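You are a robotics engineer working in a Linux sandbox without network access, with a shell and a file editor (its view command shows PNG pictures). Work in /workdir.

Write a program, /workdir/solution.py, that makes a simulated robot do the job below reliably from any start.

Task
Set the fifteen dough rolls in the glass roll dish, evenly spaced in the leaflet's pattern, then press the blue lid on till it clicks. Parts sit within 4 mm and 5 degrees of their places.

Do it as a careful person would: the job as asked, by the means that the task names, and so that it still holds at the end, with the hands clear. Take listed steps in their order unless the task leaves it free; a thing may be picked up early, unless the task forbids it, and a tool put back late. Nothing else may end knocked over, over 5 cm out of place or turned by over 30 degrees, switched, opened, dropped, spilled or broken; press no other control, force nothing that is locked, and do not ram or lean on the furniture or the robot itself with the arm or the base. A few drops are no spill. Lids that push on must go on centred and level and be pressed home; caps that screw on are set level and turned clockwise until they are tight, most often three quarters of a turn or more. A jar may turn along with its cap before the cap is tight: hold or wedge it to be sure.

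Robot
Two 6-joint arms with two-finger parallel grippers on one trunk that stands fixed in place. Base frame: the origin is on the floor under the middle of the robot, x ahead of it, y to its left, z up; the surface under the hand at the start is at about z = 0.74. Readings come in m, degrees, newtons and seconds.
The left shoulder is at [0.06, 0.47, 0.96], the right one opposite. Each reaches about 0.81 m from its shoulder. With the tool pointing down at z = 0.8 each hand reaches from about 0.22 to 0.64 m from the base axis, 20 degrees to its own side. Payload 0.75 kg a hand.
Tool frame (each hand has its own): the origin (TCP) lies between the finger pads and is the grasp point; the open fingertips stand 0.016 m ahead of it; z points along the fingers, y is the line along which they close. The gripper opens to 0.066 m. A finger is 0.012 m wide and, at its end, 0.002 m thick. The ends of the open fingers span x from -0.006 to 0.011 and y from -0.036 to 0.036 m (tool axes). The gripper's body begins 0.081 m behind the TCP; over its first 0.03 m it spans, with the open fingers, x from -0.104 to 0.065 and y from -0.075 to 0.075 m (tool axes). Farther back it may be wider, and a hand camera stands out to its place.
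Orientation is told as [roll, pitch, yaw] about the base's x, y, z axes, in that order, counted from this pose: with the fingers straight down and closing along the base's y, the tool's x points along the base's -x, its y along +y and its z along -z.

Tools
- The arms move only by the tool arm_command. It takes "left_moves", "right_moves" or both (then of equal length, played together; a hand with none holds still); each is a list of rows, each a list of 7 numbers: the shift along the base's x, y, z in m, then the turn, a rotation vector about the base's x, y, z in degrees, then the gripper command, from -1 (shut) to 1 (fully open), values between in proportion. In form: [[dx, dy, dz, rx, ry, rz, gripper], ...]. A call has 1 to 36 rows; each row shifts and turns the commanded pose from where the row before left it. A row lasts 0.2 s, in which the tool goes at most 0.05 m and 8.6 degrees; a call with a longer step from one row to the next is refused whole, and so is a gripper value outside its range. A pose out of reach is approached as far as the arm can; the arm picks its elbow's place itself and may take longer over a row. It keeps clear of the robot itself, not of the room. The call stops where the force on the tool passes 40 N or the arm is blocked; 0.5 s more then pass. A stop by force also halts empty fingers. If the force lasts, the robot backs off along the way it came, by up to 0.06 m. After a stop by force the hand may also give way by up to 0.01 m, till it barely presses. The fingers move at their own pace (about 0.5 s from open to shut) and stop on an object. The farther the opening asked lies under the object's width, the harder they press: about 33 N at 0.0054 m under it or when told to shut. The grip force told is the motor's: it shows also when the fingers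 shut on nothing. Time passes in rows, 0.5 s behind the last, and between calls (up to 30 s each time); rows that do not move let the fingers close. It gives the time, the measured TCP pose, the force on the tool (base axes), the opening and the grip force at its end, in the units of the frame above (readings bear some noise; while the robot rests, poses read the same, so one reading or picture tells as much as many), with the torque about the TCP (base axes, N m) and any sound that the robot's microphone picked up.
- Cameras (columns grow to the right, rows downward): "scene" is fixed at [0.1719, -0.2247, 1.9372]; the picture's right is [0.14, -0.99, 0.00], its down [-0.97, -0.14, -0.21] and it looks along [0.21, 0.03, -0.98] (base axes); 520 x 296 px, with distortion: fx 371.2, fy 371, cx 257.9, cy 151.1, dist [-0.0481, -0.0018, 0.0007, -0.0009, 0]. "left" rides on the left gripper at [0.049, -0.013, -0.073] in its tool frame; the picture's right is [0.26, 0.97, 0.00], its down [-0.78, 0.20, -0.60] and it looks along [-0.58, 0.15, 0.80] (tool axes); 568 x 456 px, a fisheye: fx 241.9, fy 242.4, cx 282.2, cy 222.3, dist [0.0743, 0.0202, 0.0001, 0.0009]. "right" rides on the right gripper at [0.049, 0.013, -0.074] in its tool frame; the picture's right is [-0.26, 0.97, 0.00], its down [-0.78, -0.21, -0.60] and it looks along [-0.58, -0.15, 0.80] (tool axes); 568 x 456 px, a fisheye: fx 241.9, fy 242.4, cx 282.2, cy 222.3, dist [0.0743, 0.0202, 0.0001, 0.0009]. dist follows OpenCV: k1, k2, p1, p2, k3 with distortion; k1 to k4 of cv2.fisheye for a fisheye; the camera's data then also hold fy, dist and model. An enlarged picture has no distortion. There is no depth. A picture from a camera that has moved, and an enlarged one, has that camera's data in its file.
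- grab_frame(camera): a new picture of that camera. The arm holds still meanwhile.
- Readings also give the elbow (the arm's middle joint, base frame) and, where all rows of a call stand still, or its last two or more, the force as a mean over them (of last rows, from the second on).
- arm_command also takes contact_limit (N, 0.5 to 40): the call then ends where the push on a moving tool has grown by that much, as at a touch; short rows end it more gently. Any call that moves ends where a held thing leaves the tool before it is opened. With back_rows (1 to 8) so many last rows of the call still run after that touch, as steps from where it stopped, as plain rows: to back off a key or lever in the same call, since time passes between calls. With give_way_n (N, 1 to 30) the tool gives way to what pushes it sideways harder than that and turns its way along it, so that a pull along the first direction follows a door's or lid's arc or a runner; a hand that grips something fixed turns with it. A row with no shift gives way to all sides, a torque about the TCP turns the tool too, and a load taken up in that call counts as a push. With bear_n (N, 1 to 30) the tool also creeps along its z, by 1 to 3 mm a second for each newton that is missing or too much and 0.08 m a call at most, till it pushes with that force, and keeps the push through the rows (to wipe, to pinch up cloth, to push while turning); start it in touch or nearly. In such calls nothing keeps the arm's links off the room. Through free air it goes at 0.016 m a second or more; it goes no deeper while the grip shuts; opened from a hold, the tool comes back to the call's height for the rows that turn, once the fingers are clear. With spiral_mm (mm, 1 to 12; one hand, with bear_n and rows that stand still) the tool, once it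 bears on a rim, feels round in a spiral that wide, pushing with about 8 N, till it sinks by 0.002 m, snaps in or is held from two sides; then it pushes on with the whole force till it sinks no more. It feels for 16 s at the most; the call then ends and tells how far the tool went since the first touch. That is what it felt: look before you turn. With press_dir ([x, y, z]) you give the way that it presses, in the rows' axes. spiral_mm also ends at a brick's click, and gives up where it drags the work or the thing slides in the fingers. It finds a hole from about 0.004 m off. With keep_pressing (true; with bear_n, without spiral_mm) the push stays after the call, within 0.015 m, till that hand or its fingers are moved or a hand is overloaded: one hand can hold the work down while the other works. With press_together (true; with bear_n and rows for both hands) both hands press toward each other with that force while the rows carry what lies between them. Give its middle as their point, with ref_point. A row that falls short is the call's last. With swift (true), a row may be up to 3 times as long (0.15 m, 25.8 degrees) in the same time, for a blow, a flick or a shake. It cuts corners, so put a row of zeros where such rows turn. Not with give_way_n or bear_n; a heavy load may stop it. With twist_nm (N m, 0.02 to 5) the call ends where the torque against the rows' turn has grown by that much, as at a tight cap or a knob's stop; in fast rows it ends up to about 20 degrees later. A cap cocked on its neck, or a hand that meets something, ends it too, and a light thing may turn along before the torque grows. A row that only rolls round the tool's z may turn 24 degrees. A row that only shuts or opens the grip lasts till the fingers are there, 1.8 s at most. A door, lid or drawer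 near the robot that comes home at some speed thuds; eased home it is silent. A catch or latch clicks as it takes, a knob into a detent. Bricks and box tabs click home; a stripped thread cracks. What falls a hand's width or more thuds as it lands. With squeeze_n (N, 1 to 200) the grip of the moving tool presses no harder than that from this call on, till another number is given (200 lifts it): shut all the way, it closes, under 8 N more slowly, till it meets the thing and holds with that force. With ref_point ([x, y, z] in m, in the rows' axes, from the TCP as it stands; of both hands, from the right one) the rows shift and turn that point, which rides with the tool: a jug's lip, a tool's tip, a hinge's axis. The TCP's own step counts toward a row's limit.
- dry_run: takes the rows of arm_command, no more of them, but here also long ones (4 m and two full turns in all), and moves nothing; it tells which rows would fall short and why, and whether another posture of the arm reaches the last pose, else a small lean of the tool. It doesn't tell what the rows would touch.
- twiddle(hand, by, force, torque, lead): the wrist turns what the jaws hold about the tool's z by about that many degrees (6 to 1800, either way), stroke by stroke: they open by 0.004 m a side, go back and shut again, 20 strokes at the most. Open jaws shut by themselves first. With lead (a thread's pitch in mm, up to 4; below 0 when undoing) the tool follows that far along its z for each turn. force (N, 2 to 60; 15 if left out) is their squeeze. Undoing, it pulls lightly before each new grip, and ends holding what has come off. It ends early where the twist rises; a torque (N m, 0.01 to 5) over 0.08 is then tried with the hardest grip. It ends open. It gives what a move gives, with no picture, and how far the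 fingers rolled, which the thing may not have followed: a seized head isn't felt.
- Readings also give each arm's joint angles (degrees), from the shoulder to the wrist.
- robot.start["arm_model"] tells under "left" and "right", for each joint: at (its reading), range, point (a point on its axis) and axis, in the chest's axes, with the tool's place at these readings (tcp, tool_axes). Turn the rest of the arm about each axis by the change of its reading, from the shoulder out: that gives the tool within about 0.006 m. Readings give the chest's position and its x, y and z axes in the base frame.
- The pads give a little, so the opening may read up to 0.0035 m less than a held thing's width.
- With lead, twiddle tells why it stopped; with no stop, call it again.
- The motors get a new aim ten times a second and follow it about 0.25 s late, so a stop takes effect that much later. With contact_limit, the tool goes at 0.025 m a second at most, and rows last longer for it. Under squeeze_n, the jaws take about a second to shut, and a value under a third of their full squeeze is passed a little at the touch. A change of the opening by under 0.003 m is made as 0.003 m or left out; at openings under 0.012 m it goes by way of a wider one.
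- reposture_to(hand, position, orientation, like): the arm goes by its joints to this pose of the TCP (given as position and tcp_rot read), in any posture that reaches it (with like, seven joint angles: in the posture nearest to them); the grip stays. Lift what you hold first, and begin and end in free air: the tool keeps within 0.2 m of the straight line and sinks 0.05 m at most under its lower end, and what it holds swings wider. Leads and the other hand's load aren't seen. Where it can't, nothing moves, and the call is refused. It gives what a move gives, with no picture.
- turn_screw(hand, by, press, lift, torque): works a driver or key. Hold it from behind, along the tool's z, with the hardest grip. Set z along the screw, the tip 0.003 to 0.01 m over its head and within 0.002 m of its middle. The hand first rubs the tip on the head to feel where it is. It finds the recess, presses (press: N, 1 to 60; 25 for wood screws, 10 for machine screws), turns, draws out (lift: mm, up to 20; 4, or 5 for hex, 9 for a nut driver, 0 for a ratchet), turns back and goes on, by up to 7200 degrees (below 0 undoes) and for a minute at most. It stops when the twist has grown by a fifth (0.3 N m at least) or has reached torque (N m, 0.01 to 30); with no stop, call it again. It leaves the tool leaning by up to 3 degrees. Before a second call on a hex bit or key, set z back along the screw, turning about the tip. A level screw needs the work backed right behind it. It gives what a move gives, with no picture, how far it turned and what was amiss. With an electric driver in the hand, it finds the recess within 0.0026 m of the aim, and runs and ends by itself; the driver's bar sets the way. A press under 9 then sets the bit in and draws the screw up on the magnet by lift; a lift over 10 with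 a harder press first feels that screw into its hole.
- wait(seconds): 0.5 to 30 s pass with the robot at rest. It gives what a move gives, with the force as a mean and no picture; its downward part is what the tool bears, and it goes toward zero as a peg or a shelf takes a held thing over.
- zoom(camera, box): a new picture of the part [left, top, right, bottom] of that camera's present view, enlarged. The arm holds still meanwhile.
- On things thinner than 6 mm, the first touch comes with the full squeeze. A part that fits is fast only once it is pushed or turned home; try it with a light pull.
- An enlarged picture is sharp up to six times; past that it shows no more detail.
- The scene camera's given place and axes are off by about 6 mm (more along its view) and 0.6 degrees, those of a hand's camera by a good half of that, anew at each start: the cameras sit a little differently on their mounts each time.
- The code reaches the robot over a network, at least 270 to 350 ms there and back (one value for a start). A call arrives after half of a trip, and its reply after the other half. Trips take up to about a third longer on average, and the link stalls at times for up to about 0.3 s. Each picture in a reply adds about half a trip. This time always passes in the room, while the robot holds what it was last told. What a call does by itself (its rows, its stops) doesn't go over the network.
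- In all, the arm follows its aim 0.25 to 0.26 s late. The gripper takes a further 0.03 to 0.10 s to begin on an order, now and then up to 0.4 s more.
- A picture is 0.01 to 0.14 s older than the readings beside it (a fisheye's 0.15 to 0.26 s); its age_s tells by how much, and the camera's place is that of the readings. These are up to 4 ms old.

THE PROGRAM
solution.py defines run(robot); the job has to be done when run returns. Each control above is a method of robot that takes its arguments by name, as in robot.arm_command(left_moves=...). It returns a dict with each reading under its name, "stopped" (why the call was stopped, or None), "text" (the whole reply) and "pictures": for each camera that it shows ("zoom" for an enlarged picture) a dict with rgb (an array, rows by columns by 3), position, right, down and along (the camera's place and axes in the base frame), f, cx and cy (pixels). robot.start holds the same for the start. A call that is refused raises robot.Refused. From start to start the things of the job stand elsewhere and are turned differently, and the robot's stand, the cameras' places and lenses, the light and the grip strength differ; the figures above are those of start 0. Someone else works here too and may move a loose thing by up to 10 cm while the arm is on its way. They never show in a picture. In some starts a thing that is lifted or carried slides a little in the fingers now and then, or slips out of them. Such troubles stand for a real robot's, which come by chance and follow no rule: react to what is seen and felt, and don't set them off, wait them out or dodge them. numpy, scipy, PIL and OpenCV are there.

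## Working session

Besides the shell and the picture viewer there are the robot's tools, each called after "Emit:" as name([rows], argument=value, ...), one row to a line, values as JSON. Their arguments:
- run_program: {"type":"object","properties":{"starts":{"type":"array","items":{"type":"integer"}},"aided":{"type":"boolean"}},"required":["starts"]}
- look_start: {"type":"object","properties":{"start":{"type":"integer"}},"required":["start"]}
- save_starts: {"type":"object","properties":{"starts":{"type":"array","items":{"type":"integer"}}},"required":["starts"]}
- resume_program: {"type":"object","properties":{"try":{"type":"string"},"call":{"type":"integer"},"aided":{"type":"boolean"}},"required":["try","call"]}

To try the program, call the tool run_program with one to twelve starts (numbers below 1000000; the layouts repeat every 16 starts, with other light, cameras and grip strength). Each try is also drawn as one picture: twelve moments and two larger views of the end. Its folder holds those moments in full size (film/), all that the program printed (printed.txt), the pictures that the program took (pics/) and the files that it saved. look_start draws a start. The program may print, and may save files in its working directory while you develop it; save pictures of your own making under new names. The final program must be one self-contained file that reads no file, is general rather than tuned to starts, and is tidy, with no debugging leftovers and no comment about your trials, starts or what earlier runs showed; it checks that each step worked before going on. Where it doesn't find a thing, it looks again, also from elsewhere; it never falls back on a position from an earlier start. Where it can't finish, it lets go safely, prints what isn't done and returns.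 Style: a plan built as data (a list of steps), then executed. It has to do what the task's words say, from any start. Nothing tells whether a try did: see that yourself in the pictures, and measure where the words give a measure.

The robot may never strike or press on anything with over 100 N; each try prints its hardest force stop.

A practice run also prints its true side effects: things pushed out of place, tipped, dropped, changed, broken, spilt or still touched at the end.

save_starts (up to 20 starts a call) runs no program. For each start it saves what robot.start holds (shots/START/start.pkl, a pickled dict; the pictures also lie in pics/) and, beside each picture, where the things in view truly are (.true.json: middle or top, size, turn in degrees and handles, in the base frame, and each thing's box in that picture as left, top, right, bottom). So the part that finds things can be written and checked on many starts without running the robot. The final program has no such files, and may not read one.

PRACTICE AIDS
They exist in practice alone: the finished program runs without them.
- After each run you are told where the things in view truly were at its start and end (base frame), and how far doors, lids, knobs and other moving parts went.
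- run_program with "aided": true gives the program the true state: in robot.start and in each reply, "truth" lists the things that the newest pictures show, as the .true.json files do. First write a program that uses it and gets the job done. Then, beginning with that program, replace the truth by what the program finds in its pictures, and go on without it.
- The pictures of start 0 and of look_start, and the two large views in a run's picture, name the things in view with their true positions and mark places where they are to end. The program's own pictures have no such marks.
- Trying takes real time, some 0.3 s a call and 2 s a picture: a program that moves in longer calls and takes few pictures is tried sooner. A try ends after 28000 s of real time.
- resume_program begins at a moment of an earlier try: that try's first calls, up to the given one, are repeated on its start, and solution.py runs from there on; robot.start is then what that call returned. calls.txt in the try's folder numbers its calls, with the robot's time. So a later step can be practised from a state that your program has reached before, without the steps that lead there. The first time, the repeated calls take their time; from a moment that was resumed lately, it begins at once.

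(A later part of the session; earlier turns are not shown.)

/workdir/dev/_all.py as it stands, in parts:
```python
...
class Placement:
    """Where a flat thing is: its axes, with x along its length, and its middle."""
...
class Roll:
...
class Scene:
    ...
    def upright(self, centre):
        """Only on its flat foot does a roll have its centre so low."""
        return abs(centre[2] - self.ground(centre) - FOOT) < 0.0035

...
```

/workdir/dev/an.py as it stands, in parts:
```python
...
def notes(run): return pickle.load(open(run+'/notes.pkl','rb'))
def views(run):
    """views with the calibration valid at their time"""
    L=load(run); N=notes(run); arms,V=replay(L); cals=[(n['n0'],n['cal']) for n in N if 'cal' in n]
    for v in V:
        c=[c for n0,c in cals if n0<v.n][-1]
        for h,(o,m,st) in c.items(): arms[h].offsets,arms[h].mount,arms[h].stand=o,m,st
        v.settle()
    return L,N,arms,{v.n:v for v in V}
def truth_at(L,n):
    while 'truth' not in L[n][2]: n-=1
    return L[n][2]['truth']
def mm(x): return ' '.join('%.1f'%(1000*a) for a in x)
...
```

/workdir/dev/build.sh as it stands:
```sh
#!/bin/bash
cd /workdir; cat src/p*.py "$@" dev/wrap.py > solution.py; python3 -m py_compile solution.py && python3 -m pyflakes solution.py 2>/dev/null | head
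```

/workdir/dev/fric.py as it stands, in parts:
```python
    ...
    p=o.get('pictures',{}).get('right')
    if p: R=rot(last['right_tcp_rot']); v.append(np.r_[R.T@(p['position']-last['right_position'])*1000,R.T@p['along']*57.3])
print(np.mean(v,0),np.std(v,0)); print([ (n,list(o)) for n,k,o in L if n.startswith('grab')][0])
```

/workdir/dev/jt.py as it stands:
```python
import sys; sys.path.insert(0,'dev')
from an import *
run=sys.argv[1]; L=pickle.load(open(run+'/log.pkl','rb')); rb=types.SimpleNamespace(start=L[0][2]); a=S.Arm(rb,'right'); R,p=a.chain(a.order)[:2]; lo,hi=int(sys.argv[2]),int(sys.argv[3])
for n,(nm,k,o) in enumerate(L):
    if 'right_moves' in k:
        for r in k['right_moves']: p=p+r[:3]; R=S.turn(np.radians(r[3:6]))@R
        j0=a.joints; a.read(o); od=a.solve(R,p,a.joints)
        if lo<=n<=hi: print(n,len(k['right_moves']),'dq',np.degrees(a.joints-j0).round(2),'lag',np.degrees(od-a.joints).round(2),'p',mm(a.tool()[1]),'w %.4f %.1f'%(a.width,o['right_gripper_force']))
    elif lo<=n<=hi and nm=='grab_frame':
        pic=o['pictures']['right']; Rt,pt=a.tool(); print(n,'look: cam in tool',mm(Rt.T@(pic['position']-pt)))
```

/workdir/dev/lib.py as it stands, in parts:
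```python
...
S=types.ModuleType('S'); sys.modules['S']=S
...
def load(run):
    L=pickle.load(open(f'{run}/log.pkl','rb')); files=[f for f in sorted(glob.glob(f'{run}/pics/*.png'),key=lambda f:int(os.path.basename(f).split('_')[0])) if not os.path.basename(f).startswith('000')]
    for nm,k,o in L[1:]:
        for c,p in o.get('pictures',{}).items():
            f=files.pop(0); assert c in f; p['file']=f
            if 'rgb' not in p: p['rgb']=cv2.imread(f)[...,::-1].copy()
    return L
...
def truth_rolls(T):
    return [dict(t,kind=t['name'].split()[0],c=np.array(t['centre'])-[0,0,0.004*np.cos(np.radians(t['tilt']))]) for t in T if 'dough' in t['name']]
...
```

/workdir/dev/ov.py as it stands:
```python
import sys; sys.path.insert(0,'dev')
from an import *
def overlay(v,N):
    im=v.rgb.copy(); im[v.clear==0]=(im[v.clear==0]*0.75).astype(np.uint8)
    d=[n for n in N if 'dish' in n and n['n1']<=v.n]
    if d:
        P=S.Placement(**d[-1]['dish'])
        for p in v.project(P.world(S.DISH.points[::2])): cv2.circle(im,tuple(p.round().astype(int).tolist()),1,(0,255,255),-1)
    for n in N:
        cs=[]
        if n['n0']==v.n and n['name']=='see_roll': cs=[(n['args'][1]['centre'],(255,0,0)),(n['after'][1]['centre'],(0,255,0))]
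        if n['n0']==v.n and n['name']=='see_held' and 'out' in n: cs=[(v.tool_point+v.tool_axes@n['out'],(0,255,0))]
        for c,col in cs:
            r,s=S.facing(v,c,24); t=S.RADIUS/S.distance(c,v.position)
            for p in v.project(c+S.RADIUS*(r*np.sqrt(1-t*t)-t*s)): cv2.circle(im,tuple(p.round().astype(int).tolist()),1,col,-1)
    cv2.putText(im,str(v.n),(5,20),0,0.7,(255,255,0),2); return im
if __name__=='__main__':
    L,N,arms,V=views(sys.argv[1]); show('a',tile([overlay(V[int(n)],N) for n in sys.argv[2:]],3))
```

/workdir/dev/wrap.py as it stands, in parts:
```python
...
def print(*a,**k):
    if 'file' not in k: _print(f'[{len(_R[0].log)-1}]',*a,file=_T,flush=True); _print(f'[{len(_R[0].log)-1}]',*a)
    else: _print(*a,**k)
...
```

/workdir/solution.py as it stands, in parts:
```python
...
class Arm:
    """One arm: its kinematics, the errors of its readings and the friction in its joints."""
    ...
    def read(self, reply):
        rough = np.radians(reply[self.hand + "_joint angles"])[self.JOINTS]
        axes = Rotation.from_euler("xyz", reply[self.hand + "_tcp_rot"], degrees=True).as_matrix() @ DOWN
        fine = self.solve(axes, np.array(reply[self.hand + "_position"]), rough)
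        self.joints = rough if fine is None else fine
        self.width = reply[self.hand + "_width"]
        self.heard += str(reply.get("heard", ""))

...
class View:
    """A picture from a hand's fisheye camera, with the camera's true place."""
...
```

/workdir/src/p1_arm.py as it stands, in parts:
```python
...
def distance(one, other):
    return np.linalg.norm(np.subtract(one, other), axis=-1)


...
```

```bash
cd /workdir; python3 dev/an.py runs/010_start14 -s | head -70; grep -v "^\[" runs/010_start14/trace.txt | head
```

```text
0-0 put_down  
0-53 survey  
53-92 turn_over  
  53-69 take left poppy [0.622 0.183 0.763] [ -6. -12. -27.] 
55-68 close_in  
73-79 close_in  
81-92 put_on_board  
  82-92 leave right [ 10.   9. 132.] -> [0.246 0.106 0.766] 
92-144 survey  
144-165 set_aside  
  144-154 take left poppy [0.308 0.059 0.761] [-14.  -0. -89.] 
146-153 close_in  
  154-165 leave left [  0.   0. -29.] -> [0.276 0.106 0.766] 
165-217 survey  
217-235 set_aside  
  217-226 take left poppy [0.276 0.112 0.773] [  0.   0. -29.] 
219-225 close_in  
  226-235 leave left [  0.   0. -29.] -> [0.276 0.106 0.766] 
235-287 survey  
287-306 set_aside  
  287-297 take left poppy [0.273 0.111 0.774] [  0.   0. -29.] 
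289-296 close_in  
  297-306 leave left [  0.   0. -29.] -> [0.276 0.106 0.766] 
306-358 survey  
358-374 set_aside  
  358-366 take left poppy [0.275 0.11  0.774] [  0.   0. -29.] 
360-365 close_in  
  366-374 leave left [  0.   0. -29.] -> [0.277 0.106 0.766] 
374-426 survey  
426-446 set_aside  
  426-437 take left poppy [0.275 0.109 0.773] [  0.   0. -29.] 
428-436 close_in  
  437-446 leave left [  0.   0. -29.] -> [0.276 0.106 0.766] 
446-498 survey  
498-518 set_aside  
  498-511 take left poppy [0.274 0.107 0.773] [  0.   0. -29.] 
500-510 close_in  
  511-518 leave left [  0.   0. -29.] -> [0.277 0.106 0.766] 
518-570 survey  
570-602 turn_over  
  570-579 take left poppy [0.276 0.108 0.773] [  0.   0. -29.] 
572-578 close_in  
583-589 close_in  
591-602 put_on_board  
  592-602 leave right [  5. -13.  19.] -> [0.277 0.106 0.766] 
602-654 survey  
654-671 set_aside  
  654-663 take left poppy [0.272 0.107 0.773] [  0.   0. -40.] 
656-662 close_in  
  663-671 leave left [  0.   0. -29.] -> [0.276 0.106 0.766] 
671-723 survey  
723-752 turn_over  
  723-732 take left poppy [0.275 0.106 0.771] [  0.   0. -29.] 
725-731 close_in  
736-742 close_in  
744-752 put_on_board  
  745-752 leave right [  5. -13.  19.] -> [0.276 0.107 0.766] 
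752-804 survey  
804-823 set_aside  
  804-817 take left poppy [0.284 0.108 0.773] [  0.   0. -18.] 
806-816 close_in  
  817-823 leave left [  0.   0. -19.] -> [0.276 0.106 0.766] 
823-875 survey  
875-910 turn_over  
  875-884 take left poppy [0.277 0.108 0.774] [  0.   0. -29.] 
877-883 close_in  
888-895 close_in  
897-910 put_on_board  
  898-910 leave right [  5. -13.  19.] -> [0.276 0.106 0.766] 
910-962 survey  
   [call 1543 arm_command stopped: stopped in row 2 (right hand): the held thing left the tool; the commanded pose is now the measured one]
   [call 1543] ['stopped in row 2 (right hand): the held thing left the tool; the commanded pose is now the measured one']
   [call 3115] ['heard: snap']
```

View /workdir/runs/010_start8/film.png

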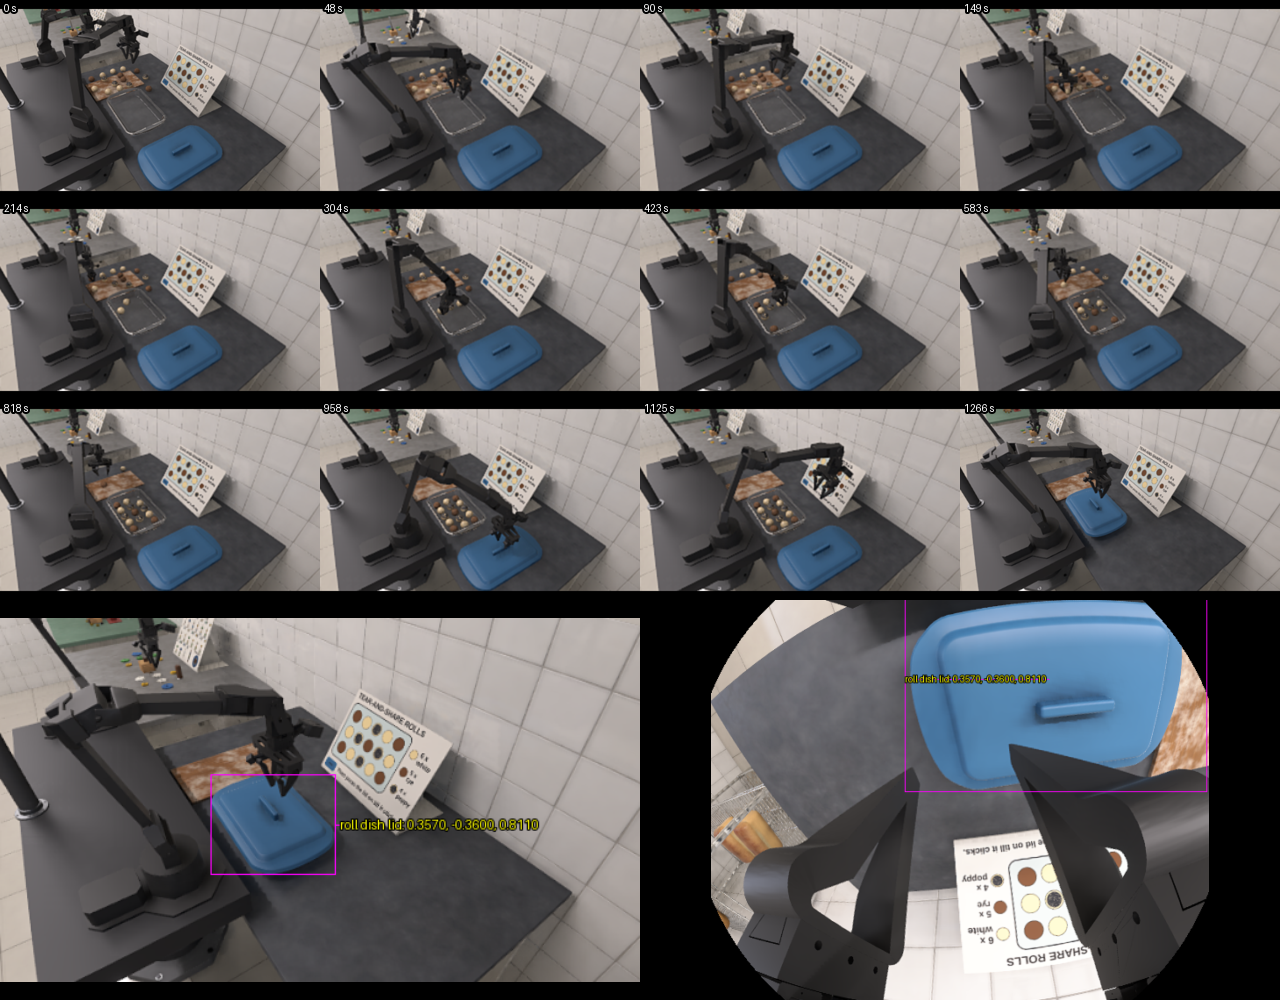

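```bash
cd /workdir; cat > dev/tr.py <<'E'
# follow the non-upright (or given) roll in the truth
import sys; sys.path.insert(0,'dev')
from an import *
run=sys.argv[1]; L=pickle.load(open(run+'/log.pkl','rb')); a,b=int(sys.argv[2]),int(sys.argv[3]); last=None
for n in range(a,b+1):
    o=L[n][2]
    if L[n][0]=='grab_frame' or '-a' in sys.argv:
        T=[(t['name'][:5],t['centre'],t['tilt'],t['yaw']) for t in o.get('truth',[]) if 'dough' in t['name'] and (t['tilt'] or t['centre'][2]>0.772)]
        if T!=last or '-a' in sys.argv: print(n,L[n][0],L[n][1].get('camera',''),T,o.get('left_width'),o.get('right_width'))
        last=T
E
python3 dev/tr.py runs/010_start14 50 160; python3 dev/an.py runs/010_start14 53 92; python3 dev/tr.py runs/010_start14 568 610;  python3 dev/tr.py runs/010_start14 722 760; python3 dev/ov.py runs/010_start14 $(python3 - <<'E'
import pickle
L=pickle.load(open('/workdir/runs/010_start14/log.pkl','rb'))
print(*[n for n in range(54,98) if L[n][0]=='grab_frame'][:6])
E
)
```

```text
51 grab_frame right [('poppy', [0.631, 0.182, 0.758], 180, 143.0)] None None
74 grab_frame right [('poppy', [0.396, -0.011, 0.932], 89, 166.0)] None None
85 grab_frame right [('poppy', [0.258, 0.096, 0.848], 21, 57.0)] None None
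95 grab_frame left [('poppy', [0.316, 0.06, 0.758], 161, -24.0)] None None
156 grab_frame left [('poppy', [0.279, 0.11, 0.851], 90, 56.0)] None None
53-92 turn_over  
  53-69 take left poppy [0.622 0.183 0.763] [ -6. -12. -27.] 
55-68 close_in  
    56-56 see_roll poppy moved -0.1 0.2 0.0 
      57-59 trim l err -1.0 0.7 -3.5 
    60-60 see_roll poppy moved -0.0 0.2 0.0 
      61-67 trim l err 0.5 -1.2 4.5 
73-79 close_in  
    74-74 see_roll poppy moved 1.9 4.0 -4.3 
      75-75 trim r err -0.9 0.3 1.1 
    76-76 see_roll poppy moved 0.0 1.2 -1.2 
      77-78 trim r err 0.5 0.0 -1.3 
81-92 put_on_board  
  82-92 leave right [ 10.   9. 132.] -> [0.246 0.106 0.766] 
    85-85 see_held -1.0 -0.0 5.9 
      86-86 trim r err 0.2 1.1 2.3 
      87-90 trim r err 0.4 0.1 -0.5 
92-144 survey  
568 grab_frame right [('poppy', [0.281, 0.109, 0.771], 121, 32.0)] None None
584 grab_frame right [('poppy', [0.392, 0.001, 0.931], 98, -48.0)] None None
594 grab_frame right [('poppy', [0.284, 0.103, 0.843], 64, 43.0)] None None
605 grab_frame left [('poppy', [0.282, 0.103, 0.775], 63, 49.0)] None None
723 grab_frame right [('poppy', [0.287, 0.102, 0.775], 63, 59.0)] None None
737 grab_frame right [('poppy', [0.401, 0.003, 0.932], 58, 88.0)] None None
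739 grab_frame right [('poppy', [0.401, 0.002, 0.932], 58, 88.0)] None None
747 grab_frame right [('poppy', [0.285, 0.108, 0.833], 121, 16.0)] None None
755 grab_frame left [('poppy', [0.29, 0.11, 0.771], 121, 17.0)] None None
Still running in the background as job /tmp/bash_jobs.1000/c0ece6ae0b57 (pid 4694).
```

View /workdir/view/a.png

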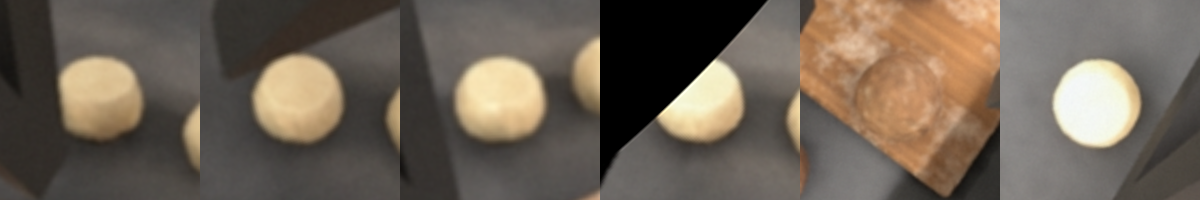

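```bash
cd /workdir; cat /tmp/bash_jobs.1000/c0ece6ae0b57/rc 2>/dev/null; kill -- -$(cat /tmp/bash_jobs.1000/c0ece6ae0b57/pid) 2>/dev/null; sleep 2; free -m; ls runs/010_start14/pics | wc -l; du -sh runs; df -h /workdir | tail -1
```

```text
               total        used        free      shared  buff/cache   available
Mem:            3984         302        3782          13          48        3682
Swap:              0           0           0
2042
1.2G	runs
/dev/vda        252G  2.7G   79G   4% /
```

```bash
cd /workdir; python3 - <<'E'
s=open('dev/an.py').read()
old=s[s.index("def views(run):"):s.index("def truth_at")]
new='''class Lazy:
    """views by call number, with the calibration valid at their time, made on demand"""
    def __init__(s,run,L,N):
        s.L=L; s.cals=[(n['n0'],n['cal']) for n in N if 'cal' in n and n['name']=='survey']; rb=types.SimpleNamespace(start=L[0][2]); s.arms={h:S.Arm(rb,h) for h in('left','right')}; s.files={}; s.cache={}
        files=[f for f in sorted(glob.glob(f'{run}/pics/*.png'),key=lambda f:int(os.path.basename(f).split('_')[0])) if not os.path.basename(f).startswith('000')]
        for n,(nm,k,o) in enumerate(L):
            for c in (o.get('pictures',{}) if n else []): s.files[n,c]=files.pop(0)
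    def arm(s,h,n):
        import copy
        a=copy.copy(s.arms[h]); m=n
        while 'left_position' not in s.L[m][2]: m-=1
        a.read(s.L[m][2]); a.offsets,a.mount,a.stand=[c for n0,c in s.cals if n0<n][-1][h]; return a
    def between(s,a,b): return [s[n] for n in range(a+1,b+1) if s.L[n][0]=='grab_frame']
    def __getitem__(s,n):
        if n not in s.cache:
            if len(s.cache)>60: s.cache.clear()
            c=s.L[n][1]['camera']; p=dict(s.L[n][2]['pictures'][c]); p['rgb']=cv2.imread(s.files[n,c])[...,::-1].copy(); v=s.cache[n]=S.View(p,s.arm(c,n)); v.n=n; v.truth=s.L[n][2].get('truth')
        return s.cache[n]
def views(run):
    L=pickle.load(open(run+'/log.pkl','rb')); N=notes(run); V=Lazy(run,L,N); return L,N,V.arms,V
'''
open('dev/an.py','w').write(s.replace(old,new))
import pickle
L=pickle.load(open('runs/010_start14/log.pkl','rb'))
for n in range(84,94): print(n,L[n][0],{k:(len(v) if 'moves' in k else v) for k,v in L[n][1].items()},[round(r[6],3) for r in L[n][1].get('right_moves',[])[:1]],L[n][2].get('right_position'),L[n][2].get('right_width'),L[n][2].get('right_gripper_force'))
calls=[L[n][1] for n in range(86,93)]
open('solution.py','w').write(f'''
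CALLS={calls!r}
def run(robot):
    def show(tag):
        o=robot.grab_frame(camera='right'); print(tag,[(t['centre'],t['tilt'],t['yaw']) for t in o['truth'] if 'poppy' in t['name'] and t['centre'][0]<0.33 and t['centre'][1]<0.15])
    for n,k in enumerate(CALLS):
        o=robot.arm_command(**k); show((86+n,o['right_position'],o['right_width']))
''')
E
grep -n "^ *8[45]\b" runs/010_start14/calls.txt | cut -c1-150; sed -n 1,3p runs/010_start14/calls.txt | cut -c1-200; timeout 200 python3 dev/ov.py runs/010_start14 56 60 74 76 85 95
```

```text
84 arm_command {'right_moves': 11} [-1.0] [0.2445, 0.1092, 0.8425] 0.0364 1.2
85 grab_frame {'camera': 'right'} [] None None None
86 arm_command {'right_moves': 5} [-1.0] [0.2488, 0.1124, 0.8127] 0.0364 1.6
87 arm_command {'right_moves': 5} [-1.0] [0.2485, 0.1114, 0.781] 0.0363 1.6
88 arm_command {'right_moves': 3} [-1.0] [0.2479, 0.1099, 0.7759] 0.0363 1.2
89 arm_command {'right_moves': 3} [-1.0] [0.248, 0.109, 0.7731] 0.0363 1.3
90 arm_command {'right_moves': 3} [-1.0] [0.249, 0.1114, 0.778] 0.0363 1.6
91 arm_command {'right_moves': 2} [0.373] [0.249, 0.1116, 0.7785] 0.0454 0.1
92 arm_command {'right_moves': 8} [0.373] [0.2475, 0.1082, 0.8586] 0.0454 0.0
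93 arm_command {'right_moves': 30} [0.373] [0.3307, -0.5035, 1.008] 0.0454 0.1
84:84 217.0 s arm_command
85:85 217.3 s grab_frame
1 4.3 s arm_command
2 7.6 s arm_command
3 11.0 s arm_command
```

View /workdir/view/a.png

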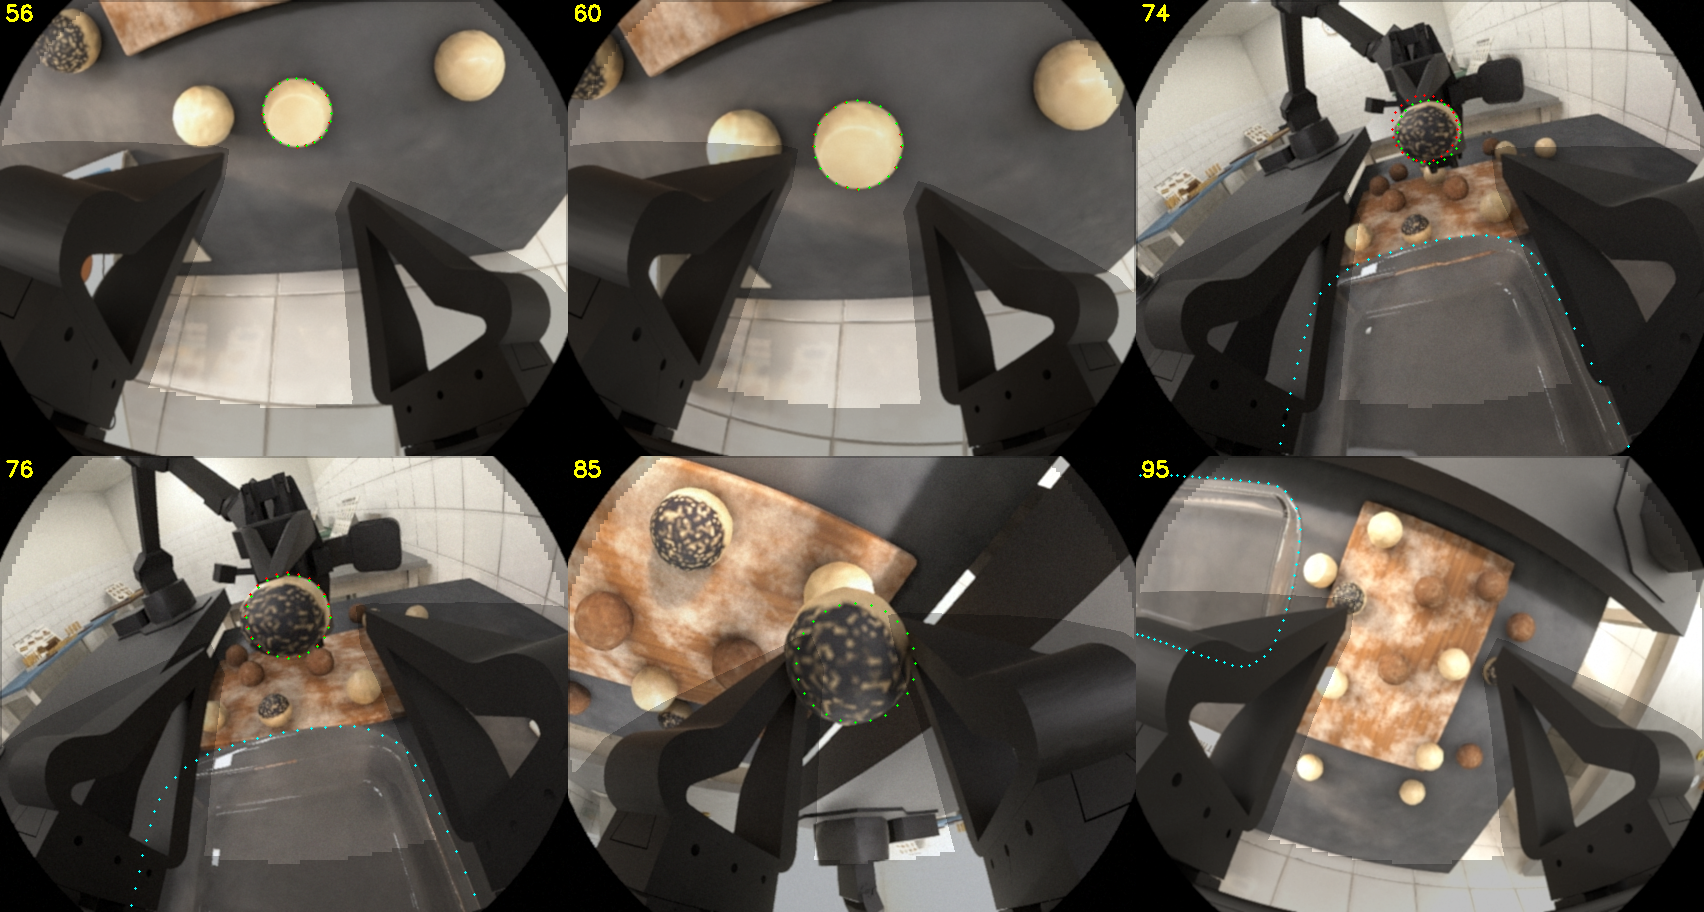

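```bash
cd /workdir; cat > dev/sv.py <<'E'
# compare each survey's rolls with the truth
import sys; sys.path.insert(0,'dev')
from an import *
def truth_between(L,a,b):
    T={}
    for k in range(a,b+1):
        if L[k][0]=='grab_frame':
            for t in truth_rolls(L[k][2].get('truth',[])): T[tuple(np.round(t['c'][:2],3))]=t
    return list(T.values())
def frame_of(T,rolls):
    T=np.array([t['c'] for t in T]); C=np.array([r['centre'] for r in rolls]); A=T[[np.argmin(S.distance(T,c)) for c in C]]; w=1/(1+(S.distance(A,C)/0.015)**4)
    for _ in range(5):
        ma,mc=np.average(A,0,w),np.average(C,0,w); R=Ro.align_vectors(C-mc,A-ma,weights=w)[0].as_matrix(); sh=mc-R@ma; w=1/(1+(np.linalg.norm(A@R.T+sh-C,axis=1)/0.0015)**2)
    return lambda c:R@c+sh
def scene_of(s):
    sc=object.__new__(S.Scene)
    for k,v in s.items(): setattr(sc,k,S.Placement(**v) if isinstance(v,dict) else [S.Roll(**r) for r in v] if k=='rolls' else v)
    return sc
def compare(sc,T):
    f=frame_of(T,[r.__dict__ for r in sc.rolls]); out=[]; errs=[]
    for t in T:
        r=min(sc.rolls,key=lambda r:S.distance(r.centre,f(t['c']))); e=S.distance(r.centre,f(t['c']))
        if e>0.015: out.append(f"MISSED {t['kind']} {t['c'].round(3)} tilt {t['tilt']}"); continue
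        errs.append(e)
        if e>0.003 or (r.kind!=t['kind'] and t['tilt']<45) or sc.upright(r.centre)!=(t['tilt']<10): out.append(f"{t['kind']}->{r.kind} {t['c'].round(3)} tilt {t['tilt']} up {sc.upright(r.centre)} err {mm(r.centre-f(t['c']))}")
    for r in sc.rolls:
        if min(S.distance(r.centre,f(t['c'])) for t in T)>0.015: out.append(f"FALSE {r.kind} {r.centre.round(3)}")
    return out,errs
if __name__=='__main__':
  for run in sys.argv[1:]:
    L=pickle.load(open(run+'/log.pkl','rb')); N=notes(run); good=0
    for n in N:
        if n['name']=='survey':
            if 'trouble' in n: print(run,n['n0'],'!!',n['trouble']); continue
            T=truth_between(L,n['n0'],n['n1']); sc=scene_of(n['scene']); out,errs=compare(sc,T)
            if out: print(run[5:],n['n0'],len(T),len(sc.rolls),'; '.join(out))
            else: good+=1
    print(run,'clean surveys',good)
E
timeout 500 python3 dev/sv.py runs/010_*
```

```text
010_start14 165 15 15 poppy->poppy [0.28  0.114 0.773] tilt 100 up False err 3.9 -3.3 0.8
010_start14 235 15 15 poppy->poppy [0.278 0.113 0.774] tilt 116 up False err 3.0 -2.7 0.6
010_start14 306 15 15 poppy->poppy [0.281 0.111 0.773] tilt 121 up False err 2.5 -2.6 0.8
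010_start14 374 15 15 poppy->poppy [0.28  0.11  0.773] tilt 121 up False err 2.7 -2.4 1.0
010_start14 446 15 15 poppy->poppy [0.28  0.109 0.773] tilt 121 up False err 2.2 -2.4 0.8
010_start14 518 15 15 poppy->poppy [0.281 0.109 0.773] tilt 121 up False err 2.8 -1.9 0.6
010_start14 602 15 15 poppy->poppy [0.282 0.103 0.773] tilt 63 up False err -1.7 3.3 1.7
010_start14 671 15 15 white->white [0.612 0.299 0.754] tilt 0 up True err -1.4 -0.8 2.6; poppy->poppy [0.339 0.108 0.766] tilt 0 up True err -0.4 -2.6 1.7; poppy->poppy [0.287 0.102 0.773] tilt 63 up False err -2.8 2.0 -0.5
010_start14 752 15 15 poppy->poppy [0.29  0.11  0.773] tilt 121 up False err 2.0 -3.0 0.2
010_start14 823 15 15 poppy->poppy [0.283 0.111 0.773] tilt 121 up False err 1.9 -3.2 1.2
010_start14 910 15 15 poppy->poppy [0.297 0.106 0.773] tilt 63 up False err -3.0 2.5 0.7
010_start14 980 15 15 poppy->poppy [0.3   0.092 0.774] tilt 100 up False err -1.8 3.6 0.5
010_start14 1048 15 15 poppy->poppy [0.288 0.106 0.773] tilt 100 up False err 1.3 2.7 0.4
010_start14 1132 15 15 poppy->poppy [0.287 0.105 0.773] tilt 82 up False err 3.6 0.8 0.6
010_start14 1310 15 15 poppy->poppy [0.215 0.057 0.761] tilt 120 up False err -3.1 -0.1 0.7
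010_start14 1384 15 15 poppy->poppy [0.28  0.107 0.773] tilt 120 up False err 5.6 -0.8 2.4
010_start14 1467 15 15 poppy->poppy [0.342 0.108 0.766] tilt 0 up True err -0.8 -2.2 2.3; poppy->poppy [0.292 0.095 0.773] tilt 82 up False err -3.4 1.1 -0.3
010_start14 1557 15 15 poppy->poppy [0.27  0.099 0.773] tilt 90 up False err 2.0 -3.7 0.5
010_start14 1627 15 15 poppy->poppy [0.276 0.116 0.773] tilt 120 up False err 2.3 -2.1 0.6
010_start14 2153 15 15 white->white [ 0.352 -0.038  0.766] tilt 121 up False err -0.1 -2.8 1.3
runs/010_start14 clean surveys 10
runs/010_start2 clean surveys 2
010_start5 154 15 14 MISSED rye [ 0.301 -0.042  0.761] tilt 29
010_start5 743 15 15 MISSED rye [ 0.303 -0.045  0.754] tilt 0; FALSE rye [0.436 0.196 0.76 ]
010_start5 798 15 15 MISSED rye [ 0.303 -0.045  0.754] tilt 0; FALSE rye [0.46  0.133 0.763]
010_start5 916 15 15 MISSED rye [ 0.303 -0.045  0.754] tilt 0; FALSE rye [0.437 0.11  0.763]
010_start5 991 15 15 MISSED rye [ 0.303 -0.045  0.754] tilt 0; FALSE rye [0.437 0.11  0.762]
010_start5 1046 15 15 MISSED rye [ 0.303 -0.045  0.754] tilt 0; FALSE rye [0.436 0.196 0.76 ]
010_start5 1101 15 15 MISSED rye [ 0.303 -0.045  0.754] tilt 0; FALSE rye [0.436 0.196 0.761]
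010_start5 1156 15 14 MISSED rye [ 0.303 -0.045  0.754] tilt 0
010_start5 1407 15 14 MISSED rye [ 0.303 -0.045  0.754] tilt 0
010_start5 1483 15 15 MISSED rye [ 0.303 -0.045  0.754] tilt 0; FALSE rye [0.437 0.111 0.762]
runs/010_start5 clean surveys 2
runs/010_start8 clean surveys 2
```

```bash
cd /workdir; python3 dev/an.py runs/010_start14 2100 2153; python3 dev/tr.py runs/010_start14 2100 2160; echo; python3 dev/an.py runs/010_start5 715 743;  python3 dev/tr.py runs/010_start5 700 750; echo; python3 dev/an.py runs/010_start5 50 240 -s;  python3 dev/tr.py runs/010_start5 50 240; echo;  python3 dev/an.py runs/010_start2 265 279; python3 dev/an.py runs/010_start8 455 500; grep -v "^\[" runs/010_start8/trace.txt runs/010_start2/trace.txt
```

```text
    2104-2104 see_held 1.4 0.0 7.5 
      2104-2104 trim r err 0.4 0.4 -0.7 
    2107-2107 see_roll white moved 0.4 -3.2 0.0 
2107-2134 carry_to_place  
  2107-2115 take right white [ 0.344 -0.041  0.76 ] [-0.  0. 86.] 
2108-2114 close_in  
    2109-2109 see_roll white moved 0.2 1.1 0.0 
      2110-2110 trim r err -1.0 0.1 3.0 
    2111-2111 see_roll white moved 1.5 1.4 0.0 
      2112-2113 trim r err 0.9 0.4 1.4 
  2115-2133 leave right [-0.  0. 87.] -> [ 0.344 -0.038  0.76 ] 
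    2117-2117 see_held -1.2 0.0 6.8 
    2117-2117 see_dish 352.4 -153.6 795.3 94.18 
      2118-2119 trim r err -0.7 -0.7 -0.4 
      2120-2122 trim r err 0.6 0.1 -0.4 
    2123-2123 see_held -2.3 0.0 6.0 
      2123-2131 trim r err 0.4 -0.4 -0.8 
    2134-2134 see_roll white moved -1.7 14.9 0.0 
2134-2151 carry_to_place  
  2134-2141 take right white [ 0.342 -0.023  0.76 ] [ 7.  1. 98.] 
2135-2140 close_in  
    2136-2136 see_roll white moved -0.6 0.1 0.0 
      2137-2137 trim r err -0.6 -0.4 3.9 
    2138-2138 see_roll white moved 0.3 0.3 0.0 
      2139-2139 trim r err 0.6 0.3 -0.2 
  2141-2150 leave right [ 7. -2. 77.] -> [ 0.344 -0.038  0.76 ] 
    2143-2143 see_held 0.7 -0.0 7.7 
    2143-2143 see_dish 352.4 -153.6 795.3 94.18 
      2144-2145 trim r err -0.4 0.1 -0.1 
      2146-2147 trim r err -0.1 0.1 0.4 
    2148-2148 see_held 1.0 -0.0 7.4 
      2148-2148 trim r err -0.2 -0.3 0.7 
    2151-2151 see_roll white moved 0.2 -1.1 0.0 
2151-2153 carry_to_place  !! a poppy roll is not where it was
  2151-2153 take right poppy [0.27  0.115 0.766] [14.  0. 90.] !! a poppy roll is not where it was
2152-2153 close_in  !! a poppy roll is not where it was
    2153-2153 see_roll poppy moved 0.0 0.0 0.0 !! a poppy roll is not where it was
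2153-2153 put_down  
2153-2205 survey  
2104 grab_frame right [('white', [0.353, -0.039, 0.772], 63, -157.0)] None None
2107 grab_frame right [('white', [0.35, -0.041, 0.769], 62, -157.0)] None None
2117 grab_frame right [('white', [0.352, -0.039, 0.853], 63, -157.0)] None None
2123 grab_frame right [('white', [0.352, -0.041, 0.768], 63, -156.0)] None None
2134 grab_frame right [('white', [0.349, -0.022, 0.764], 121, 170.0)] None None
2143 grab_frame right [('white', [0.353, -0.039, 0.849], 121, 149.0)] None None
2148 grab_frame right [('white', [0.352, -0.038, 0.764], 121, 149.0)] None None
2151 grab_frame right [('white', [0.352, -0.038, 0.764], 121, 150.0)] None None

    715-715 see_held 2.0 0.0 9.7 
      715-717 trim r err 0.6 0.3 -1.0 
    720-720 see_roll rye moved 0.2 0.6 -0.0 
720-720 carry_to_place  
720-740 set_aside  
  720-731 take left white [0.427 0.215 0.767] [  0.   0. -35.] 
722-730 close_in  
    723-723 see_roll white moved 0.0 0.3 0.0 
      724-725 trim l err -0.5 0.3 -0.6 
    726-726 see_roll white moved 0.3 0.2 0.0 
      727-729 trim l err -0.9 0.4 -0.4 
  731-740 leave left [  0.   0. -62.] -> [0.285 0.055 0.766] 
    733-733 see_held 0.2 0.0 7.2 
      734-735 trim l err -0.9 0.9 2.2 
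      736-738 trim l err 1.2 0.3 0.3 
740-743 carry_to_place  !! a white roll is not where it was
  740-743 take right white [0.285 0.055 0.766] [14. -1. 87.] !! a white roll is not where it was
742-743 close_in  !! a white roll is not where it was
    743-743 see_roll white moved 0.0 0.0 0.0 !! a white roll is not where it was
743-743 put_down  
743-795 survey  
701 grab_frame right [] None None
708 grab_frame right [('rye d', [0.476, -0.099, 0.85], 1, 63.0)] None None
715 grab_frame right [] None None
733 grab_frame left [('white', [0.284, 0.052, 0.857], 1, 32.0)] None None
743 grab_frame right [] None None

53-71 set_aside  
  53-64 take left poppy [0.622 0.13  0.76 ] [ -1. -28.  -1.] 
55-63 close_in  
  64-71 leave left [-14.  -1. -87.] -> [0.275 0.134 0.766] 
71-123 survey  
123-154 turn_over  
  123-134 take left rye [0.575 0.325 0.761] [  0.   0. -16.] 
125-133 close_in  
138-144 close_in  
146-154 put_on_board  
  147-154 leave right [ 11.   8. 126.] -> [0.296 0.054 0.766] 
154-206 survey  
206-230 carry_to_place  
  206-213 take right white [0.274 0.079 0.767] [ 7. -3. 69.] 
207-212 close_in  
  213-229 leave right [ 7. -2. 77.] -> [ 0.405 -0.095  0.759] 
230-256 carry_to_place  
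  230-237 take right white [0.379 0.061 0.767] [12. -7. 59.] 
231-236 close_in  
  237-255 leave right [  5.  13. 158.] -> [ 0.343 -0.154  0.759] 
51 grab_frame right [('poppy', [0.625, 0.129, 0.763], 23, -119.0), ('rye d', [0.574, 0.322, 0.758], 163, 5.0)] None None
66 grab_frame left [('poppy', [0.279, 0.128, 0.859], 36, 157.0), ('rye d', [0.574, 0.322, 0.758], 163, 5.0)] None None
74 grab_frame left [('rye d', [0.574, 0.322, 0.758], 163, 5.0)] None None
139 grab_frame right [('rye d', [0.39, -0.004, 0.934], 71, -5.0)] None None
150 grab_frame right [('rye d', [0.292, 0.049, 0.841], 28, -160.0)] None None
157 grab_frame left [('rye d', [0.301, -0.042, 0.764], 29, 142.0)] None None
215 grab_frame right [('white', [0.409, -0.096, 0.854], 1, -30.0), ('rye d', [0.301, -0.042, 0.764], 29, 142.0)] None None
226 grab_frame right [('rye d', [0.301, -0.042, 0.764], 29, 142.0)] None None
230 grab_frame right [('rye d', [0.301, -0.042, 0.764], 28, 142.0)] None None
239 grab_frame right [('white', [0.347, -0.153, 0.853], 1, 177.0), ('rye d', [0.301, -0.042, 0.764], 28, 142.0)] None None

    266-266 see_held 1.8 0.0 8.8 
      266-268 trim r err 0.0 0.2 -0.2 
    271-271 see_roll rye moved -1.5 -0.5 0.0 
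271-279 carry_to_place  !! the right hand does not get to [0.31  0.151 0.763]
  271-279 take right poppy [0.312 0.156 0.754] [ 26. -10.  68.] !! the right hand does not get to [0.31  0.151 0.763]
272-279 close_in  !! the right hand does not get to [0.31  0.151 0.763]
    273-273 see_roll poppy moved -1.2 -1.3 -0.0 
      274-274 trim r err 1.7 0.9 -1.3 
    275-275 see_roll poppy moved 0.2 -0.0 0.0 
      276-279 trim r err -0.1 0.3 7.4 !! the right hand does not get to [0.31  0.151 0.763]
279-279 put_down  
279-331 survey  
461-470 take_lid  
463-463 see_lid  
      464-464 trim r err 0.4 0.9 1.2 
465-465 see_lid  
      466-467 trim r err -0.1 0.4 -0.2 
470-470 see_lid  
470-484 set_lid  
473-473 see_lid  
      474-478 trim r err -0.6 -0.2 -0.5 
      479-483 trim r err 0.1 0.1 0.2 
484-487 press_lid  !! the lid does not click
487-503 put_down  
491-491 see_lid  
      492-494 trim r err -0.4 -0.0 -0.2 
      495-500 trim r err 0.5 0.2 -0.5 
runs/010_start8/trace.txt:   [call 589] ['heard: snap']
runs/010_start2/trace.txt:   [call 516] ['heard: snap']
```

```bash
cd /workdir; python3 dev/tr.py runs/010_start14 2040 2104; python3 dev/an.py runs/010_start14 2070 2104; python3 dev/jt.py runs/010_start2 273 279; cat > dev/lidlog.py <<'E'
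import sys; sys.path.insert(0,'dev')
from an import *
for run in sys.argv[1:]:
    L=pickle.load(open(run+'/log.pkl','rb')); N=notes(run)
    for n in N:
        if n['name']=='set_lid':
            print(run)
            m=n['n1']-1
            while m<len(L) and (m<=n['n1'] or 'bear_n' in L[m][1]):
                nm,k,o=L[m]; print('  ',m,k.get('bear_n'),o.get('right_position'),o.get('right_tcp_rot'),o.get('right_force'),o.get('right_moment'),o.get('right_width'),o.get('heard')); m+=1
            m=[x for x in N if x['name']=='see_lid' and n['n0']<x['n0']<n['n1']][0]; t=[t for t in L[m['n0']][2]['truth'] if 'lid' in t['name']][0]; print('   hover est',m['out']['middle'],np.degrees(Ro.from_matrix(m['out']['axes']).as_euler('xyz')).round(2),'truth',t['centre'],t['yaw'],t['tilt'],'dish',n['dish']['middle'],np.degrees(Ro.from_matrix(n['dish']['axes']).as_euler('xyz')).round(2))
E
python3 dev/lidlog.py runs/010_start8 runs/010_start2 runs/010_start14; timeout 200 python3 dev/ov.py runs/010_start5 733 743 157
```

```text
2041 grab_frame right [] None None
2072 grab_frame left [('white', [0.27, 0.108, 0.857], 1, -18.0)] None None
2084 grab_frame right [('white', [0.265, 0.099, 0.776], 62, -41.0)] None None
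2095 grab_frame right [('white', [0.355, -0.039, 0.86], 63, -157.0)] None None
2104 grab_frame right [('white', [0.353, -0.039, 0.772], 63, -157.0)] None None
  2070-2080 leave left [   0.   -0. -152.] -> [0.256 0.106 0.766] 
    2072-2072 see_held 2.4 0.0 7.7 
      2073-2073 trim l err -0.6 -1.0 -0.4 
      2074-2078 trim l err -0.9 0.5 -0.7 
2080-2107 carry_to_place  
  2080-2093 take right white [0.256 0.106 0.766] [  4.  -6. 211.] 
2083-2092 close_in  
    2084-2084 see_roll white moved 1.4 -5.4 0.0 
      2085-2088 trim r err -1.1 1.6 4.1 
    2089-2089 see_roll white moved -0.6 0.3 0.0 
      2090-2091 trim r err -1.1 0.2 -1.3 
  2093-2106 leave right [-7. -1. 97.] -> [ 0.344 -0.038  0.76 ] 
    2095-2095 see_held 1.4 0.0 7.3 
    2095-2095 see_dish 352.4 -153.6 795.3 94.18 
      2096-2098 trim r err -1.0 0.5 -2.4 
      2099-2103 trim r err 0.4 0.5 -0.5 
    2104-2104 see_held 1.4 0.0 7.5 
      2104-2104 trim r err 0.4 0.4 -0.7 
273 look: cam in tool 48.7 12.4 -74.0
274 5 dq [ 0.02  3.41  1.61 -0.79 -5.52  0.76] lag [ 0.06 -0.56 -0.6  -0.1   0.54  0.12] p 314.1 150.2 800.6 w 0.0562 0.1
275 look: cam in tool 48.7 12.2 -74.0
276 6 dq [ 0.05  3.05  1.2   0.08 -4.25 -0.08] lag [-0.01 -0.31 -1.16  0.52  0.98 -0.42] p 312.8 148.5 764.0 w 0.0562 0.0
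277 3 dq [ 0.03  0.4  -0.04 -0.01 -0.06  0.04] lag [-0.06 -0.48 -1.12  0.52  0.62 -0.45] p 312.1 147.7 759.7 w 0.0562 0.1
278 3 dq [-0.1   0.12 -0.26  0.52 -0.06 -0.48] lag [-0.17 -2.11 -0.85  0.    0.37  0.03] p 312.5 148.7 760.1 w 0.0562 0.0
279 3 dq [ 0.01 -0.94  0.1  -0.19  0.65  0.17] lag [-0.28 -2.69 -0.95  0.2   0.82 -0.14] p 313.0 149.3 769.4 w 0.0562 0.1
runs/010_start8
   483 None [0.3564, -0.358, 0.8453] [-1.5, -1.5, 85.4] [3.9, 1.9, -4.0] [0.0, 0.2, -0.06] 0.0154 None
   484 None [0.3578, -0.3581, 0.8369] [-1.6, -1.6, 85.3] [-3.6, -1.7, 18.6] [-0.27, 0.46, -0.01] 0.0154 None
   485 14 [0.3577, -0.3581, 0.837] [-1.6, -1.6, 85.3] [-3.1, -0.6, 14.7] [-0.21, 0.3, 0.0] 0.0154 None
   486 22 [0.3579, -0.3581, 0.8367] [-1.8, -1.6, 85.3] [-6.0, -1.4, 23.1] [-0.26, 0.46, -0.03] 0.0154 None
   487 30 [0.3583, -0.3581, 0.8361] [-2.0, -1.7, 85.2] [-11.4, -3.8, 29.8] [-0.17, 0.44, -0.04] 0.0154 NoneTraceback (most recent call last):
  File "/workdir/dev/lidlog.py", line 11, in <module>
    m=[x for x in N if x['name']=='see_lid' and n['n0']<x['n0']<n['n1']][0]; t=[t for t in L[m['n0']][2]['truth'] if 'lid' in t['name']][0]; print('   hover est',m['out']['middle'],np.degrees(Ro.from_matrix(m['out']['axes']).as_euler('xyz')).round(2),'truth',t['centre'],t['yaw'],t['tilt'],'dish',n['dish']['middle'],np.degrees(Ro.from_matrix(n['dish']['axes']).as_euler('xyz')).round(2))
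                                                                               ~~~~~~~~~~~~~~~~~~~~~~~~~~~~~~~~~~~~~~~~~~~~~~~~~~~~~~~~~^^^
IndexError: list index out of range
```

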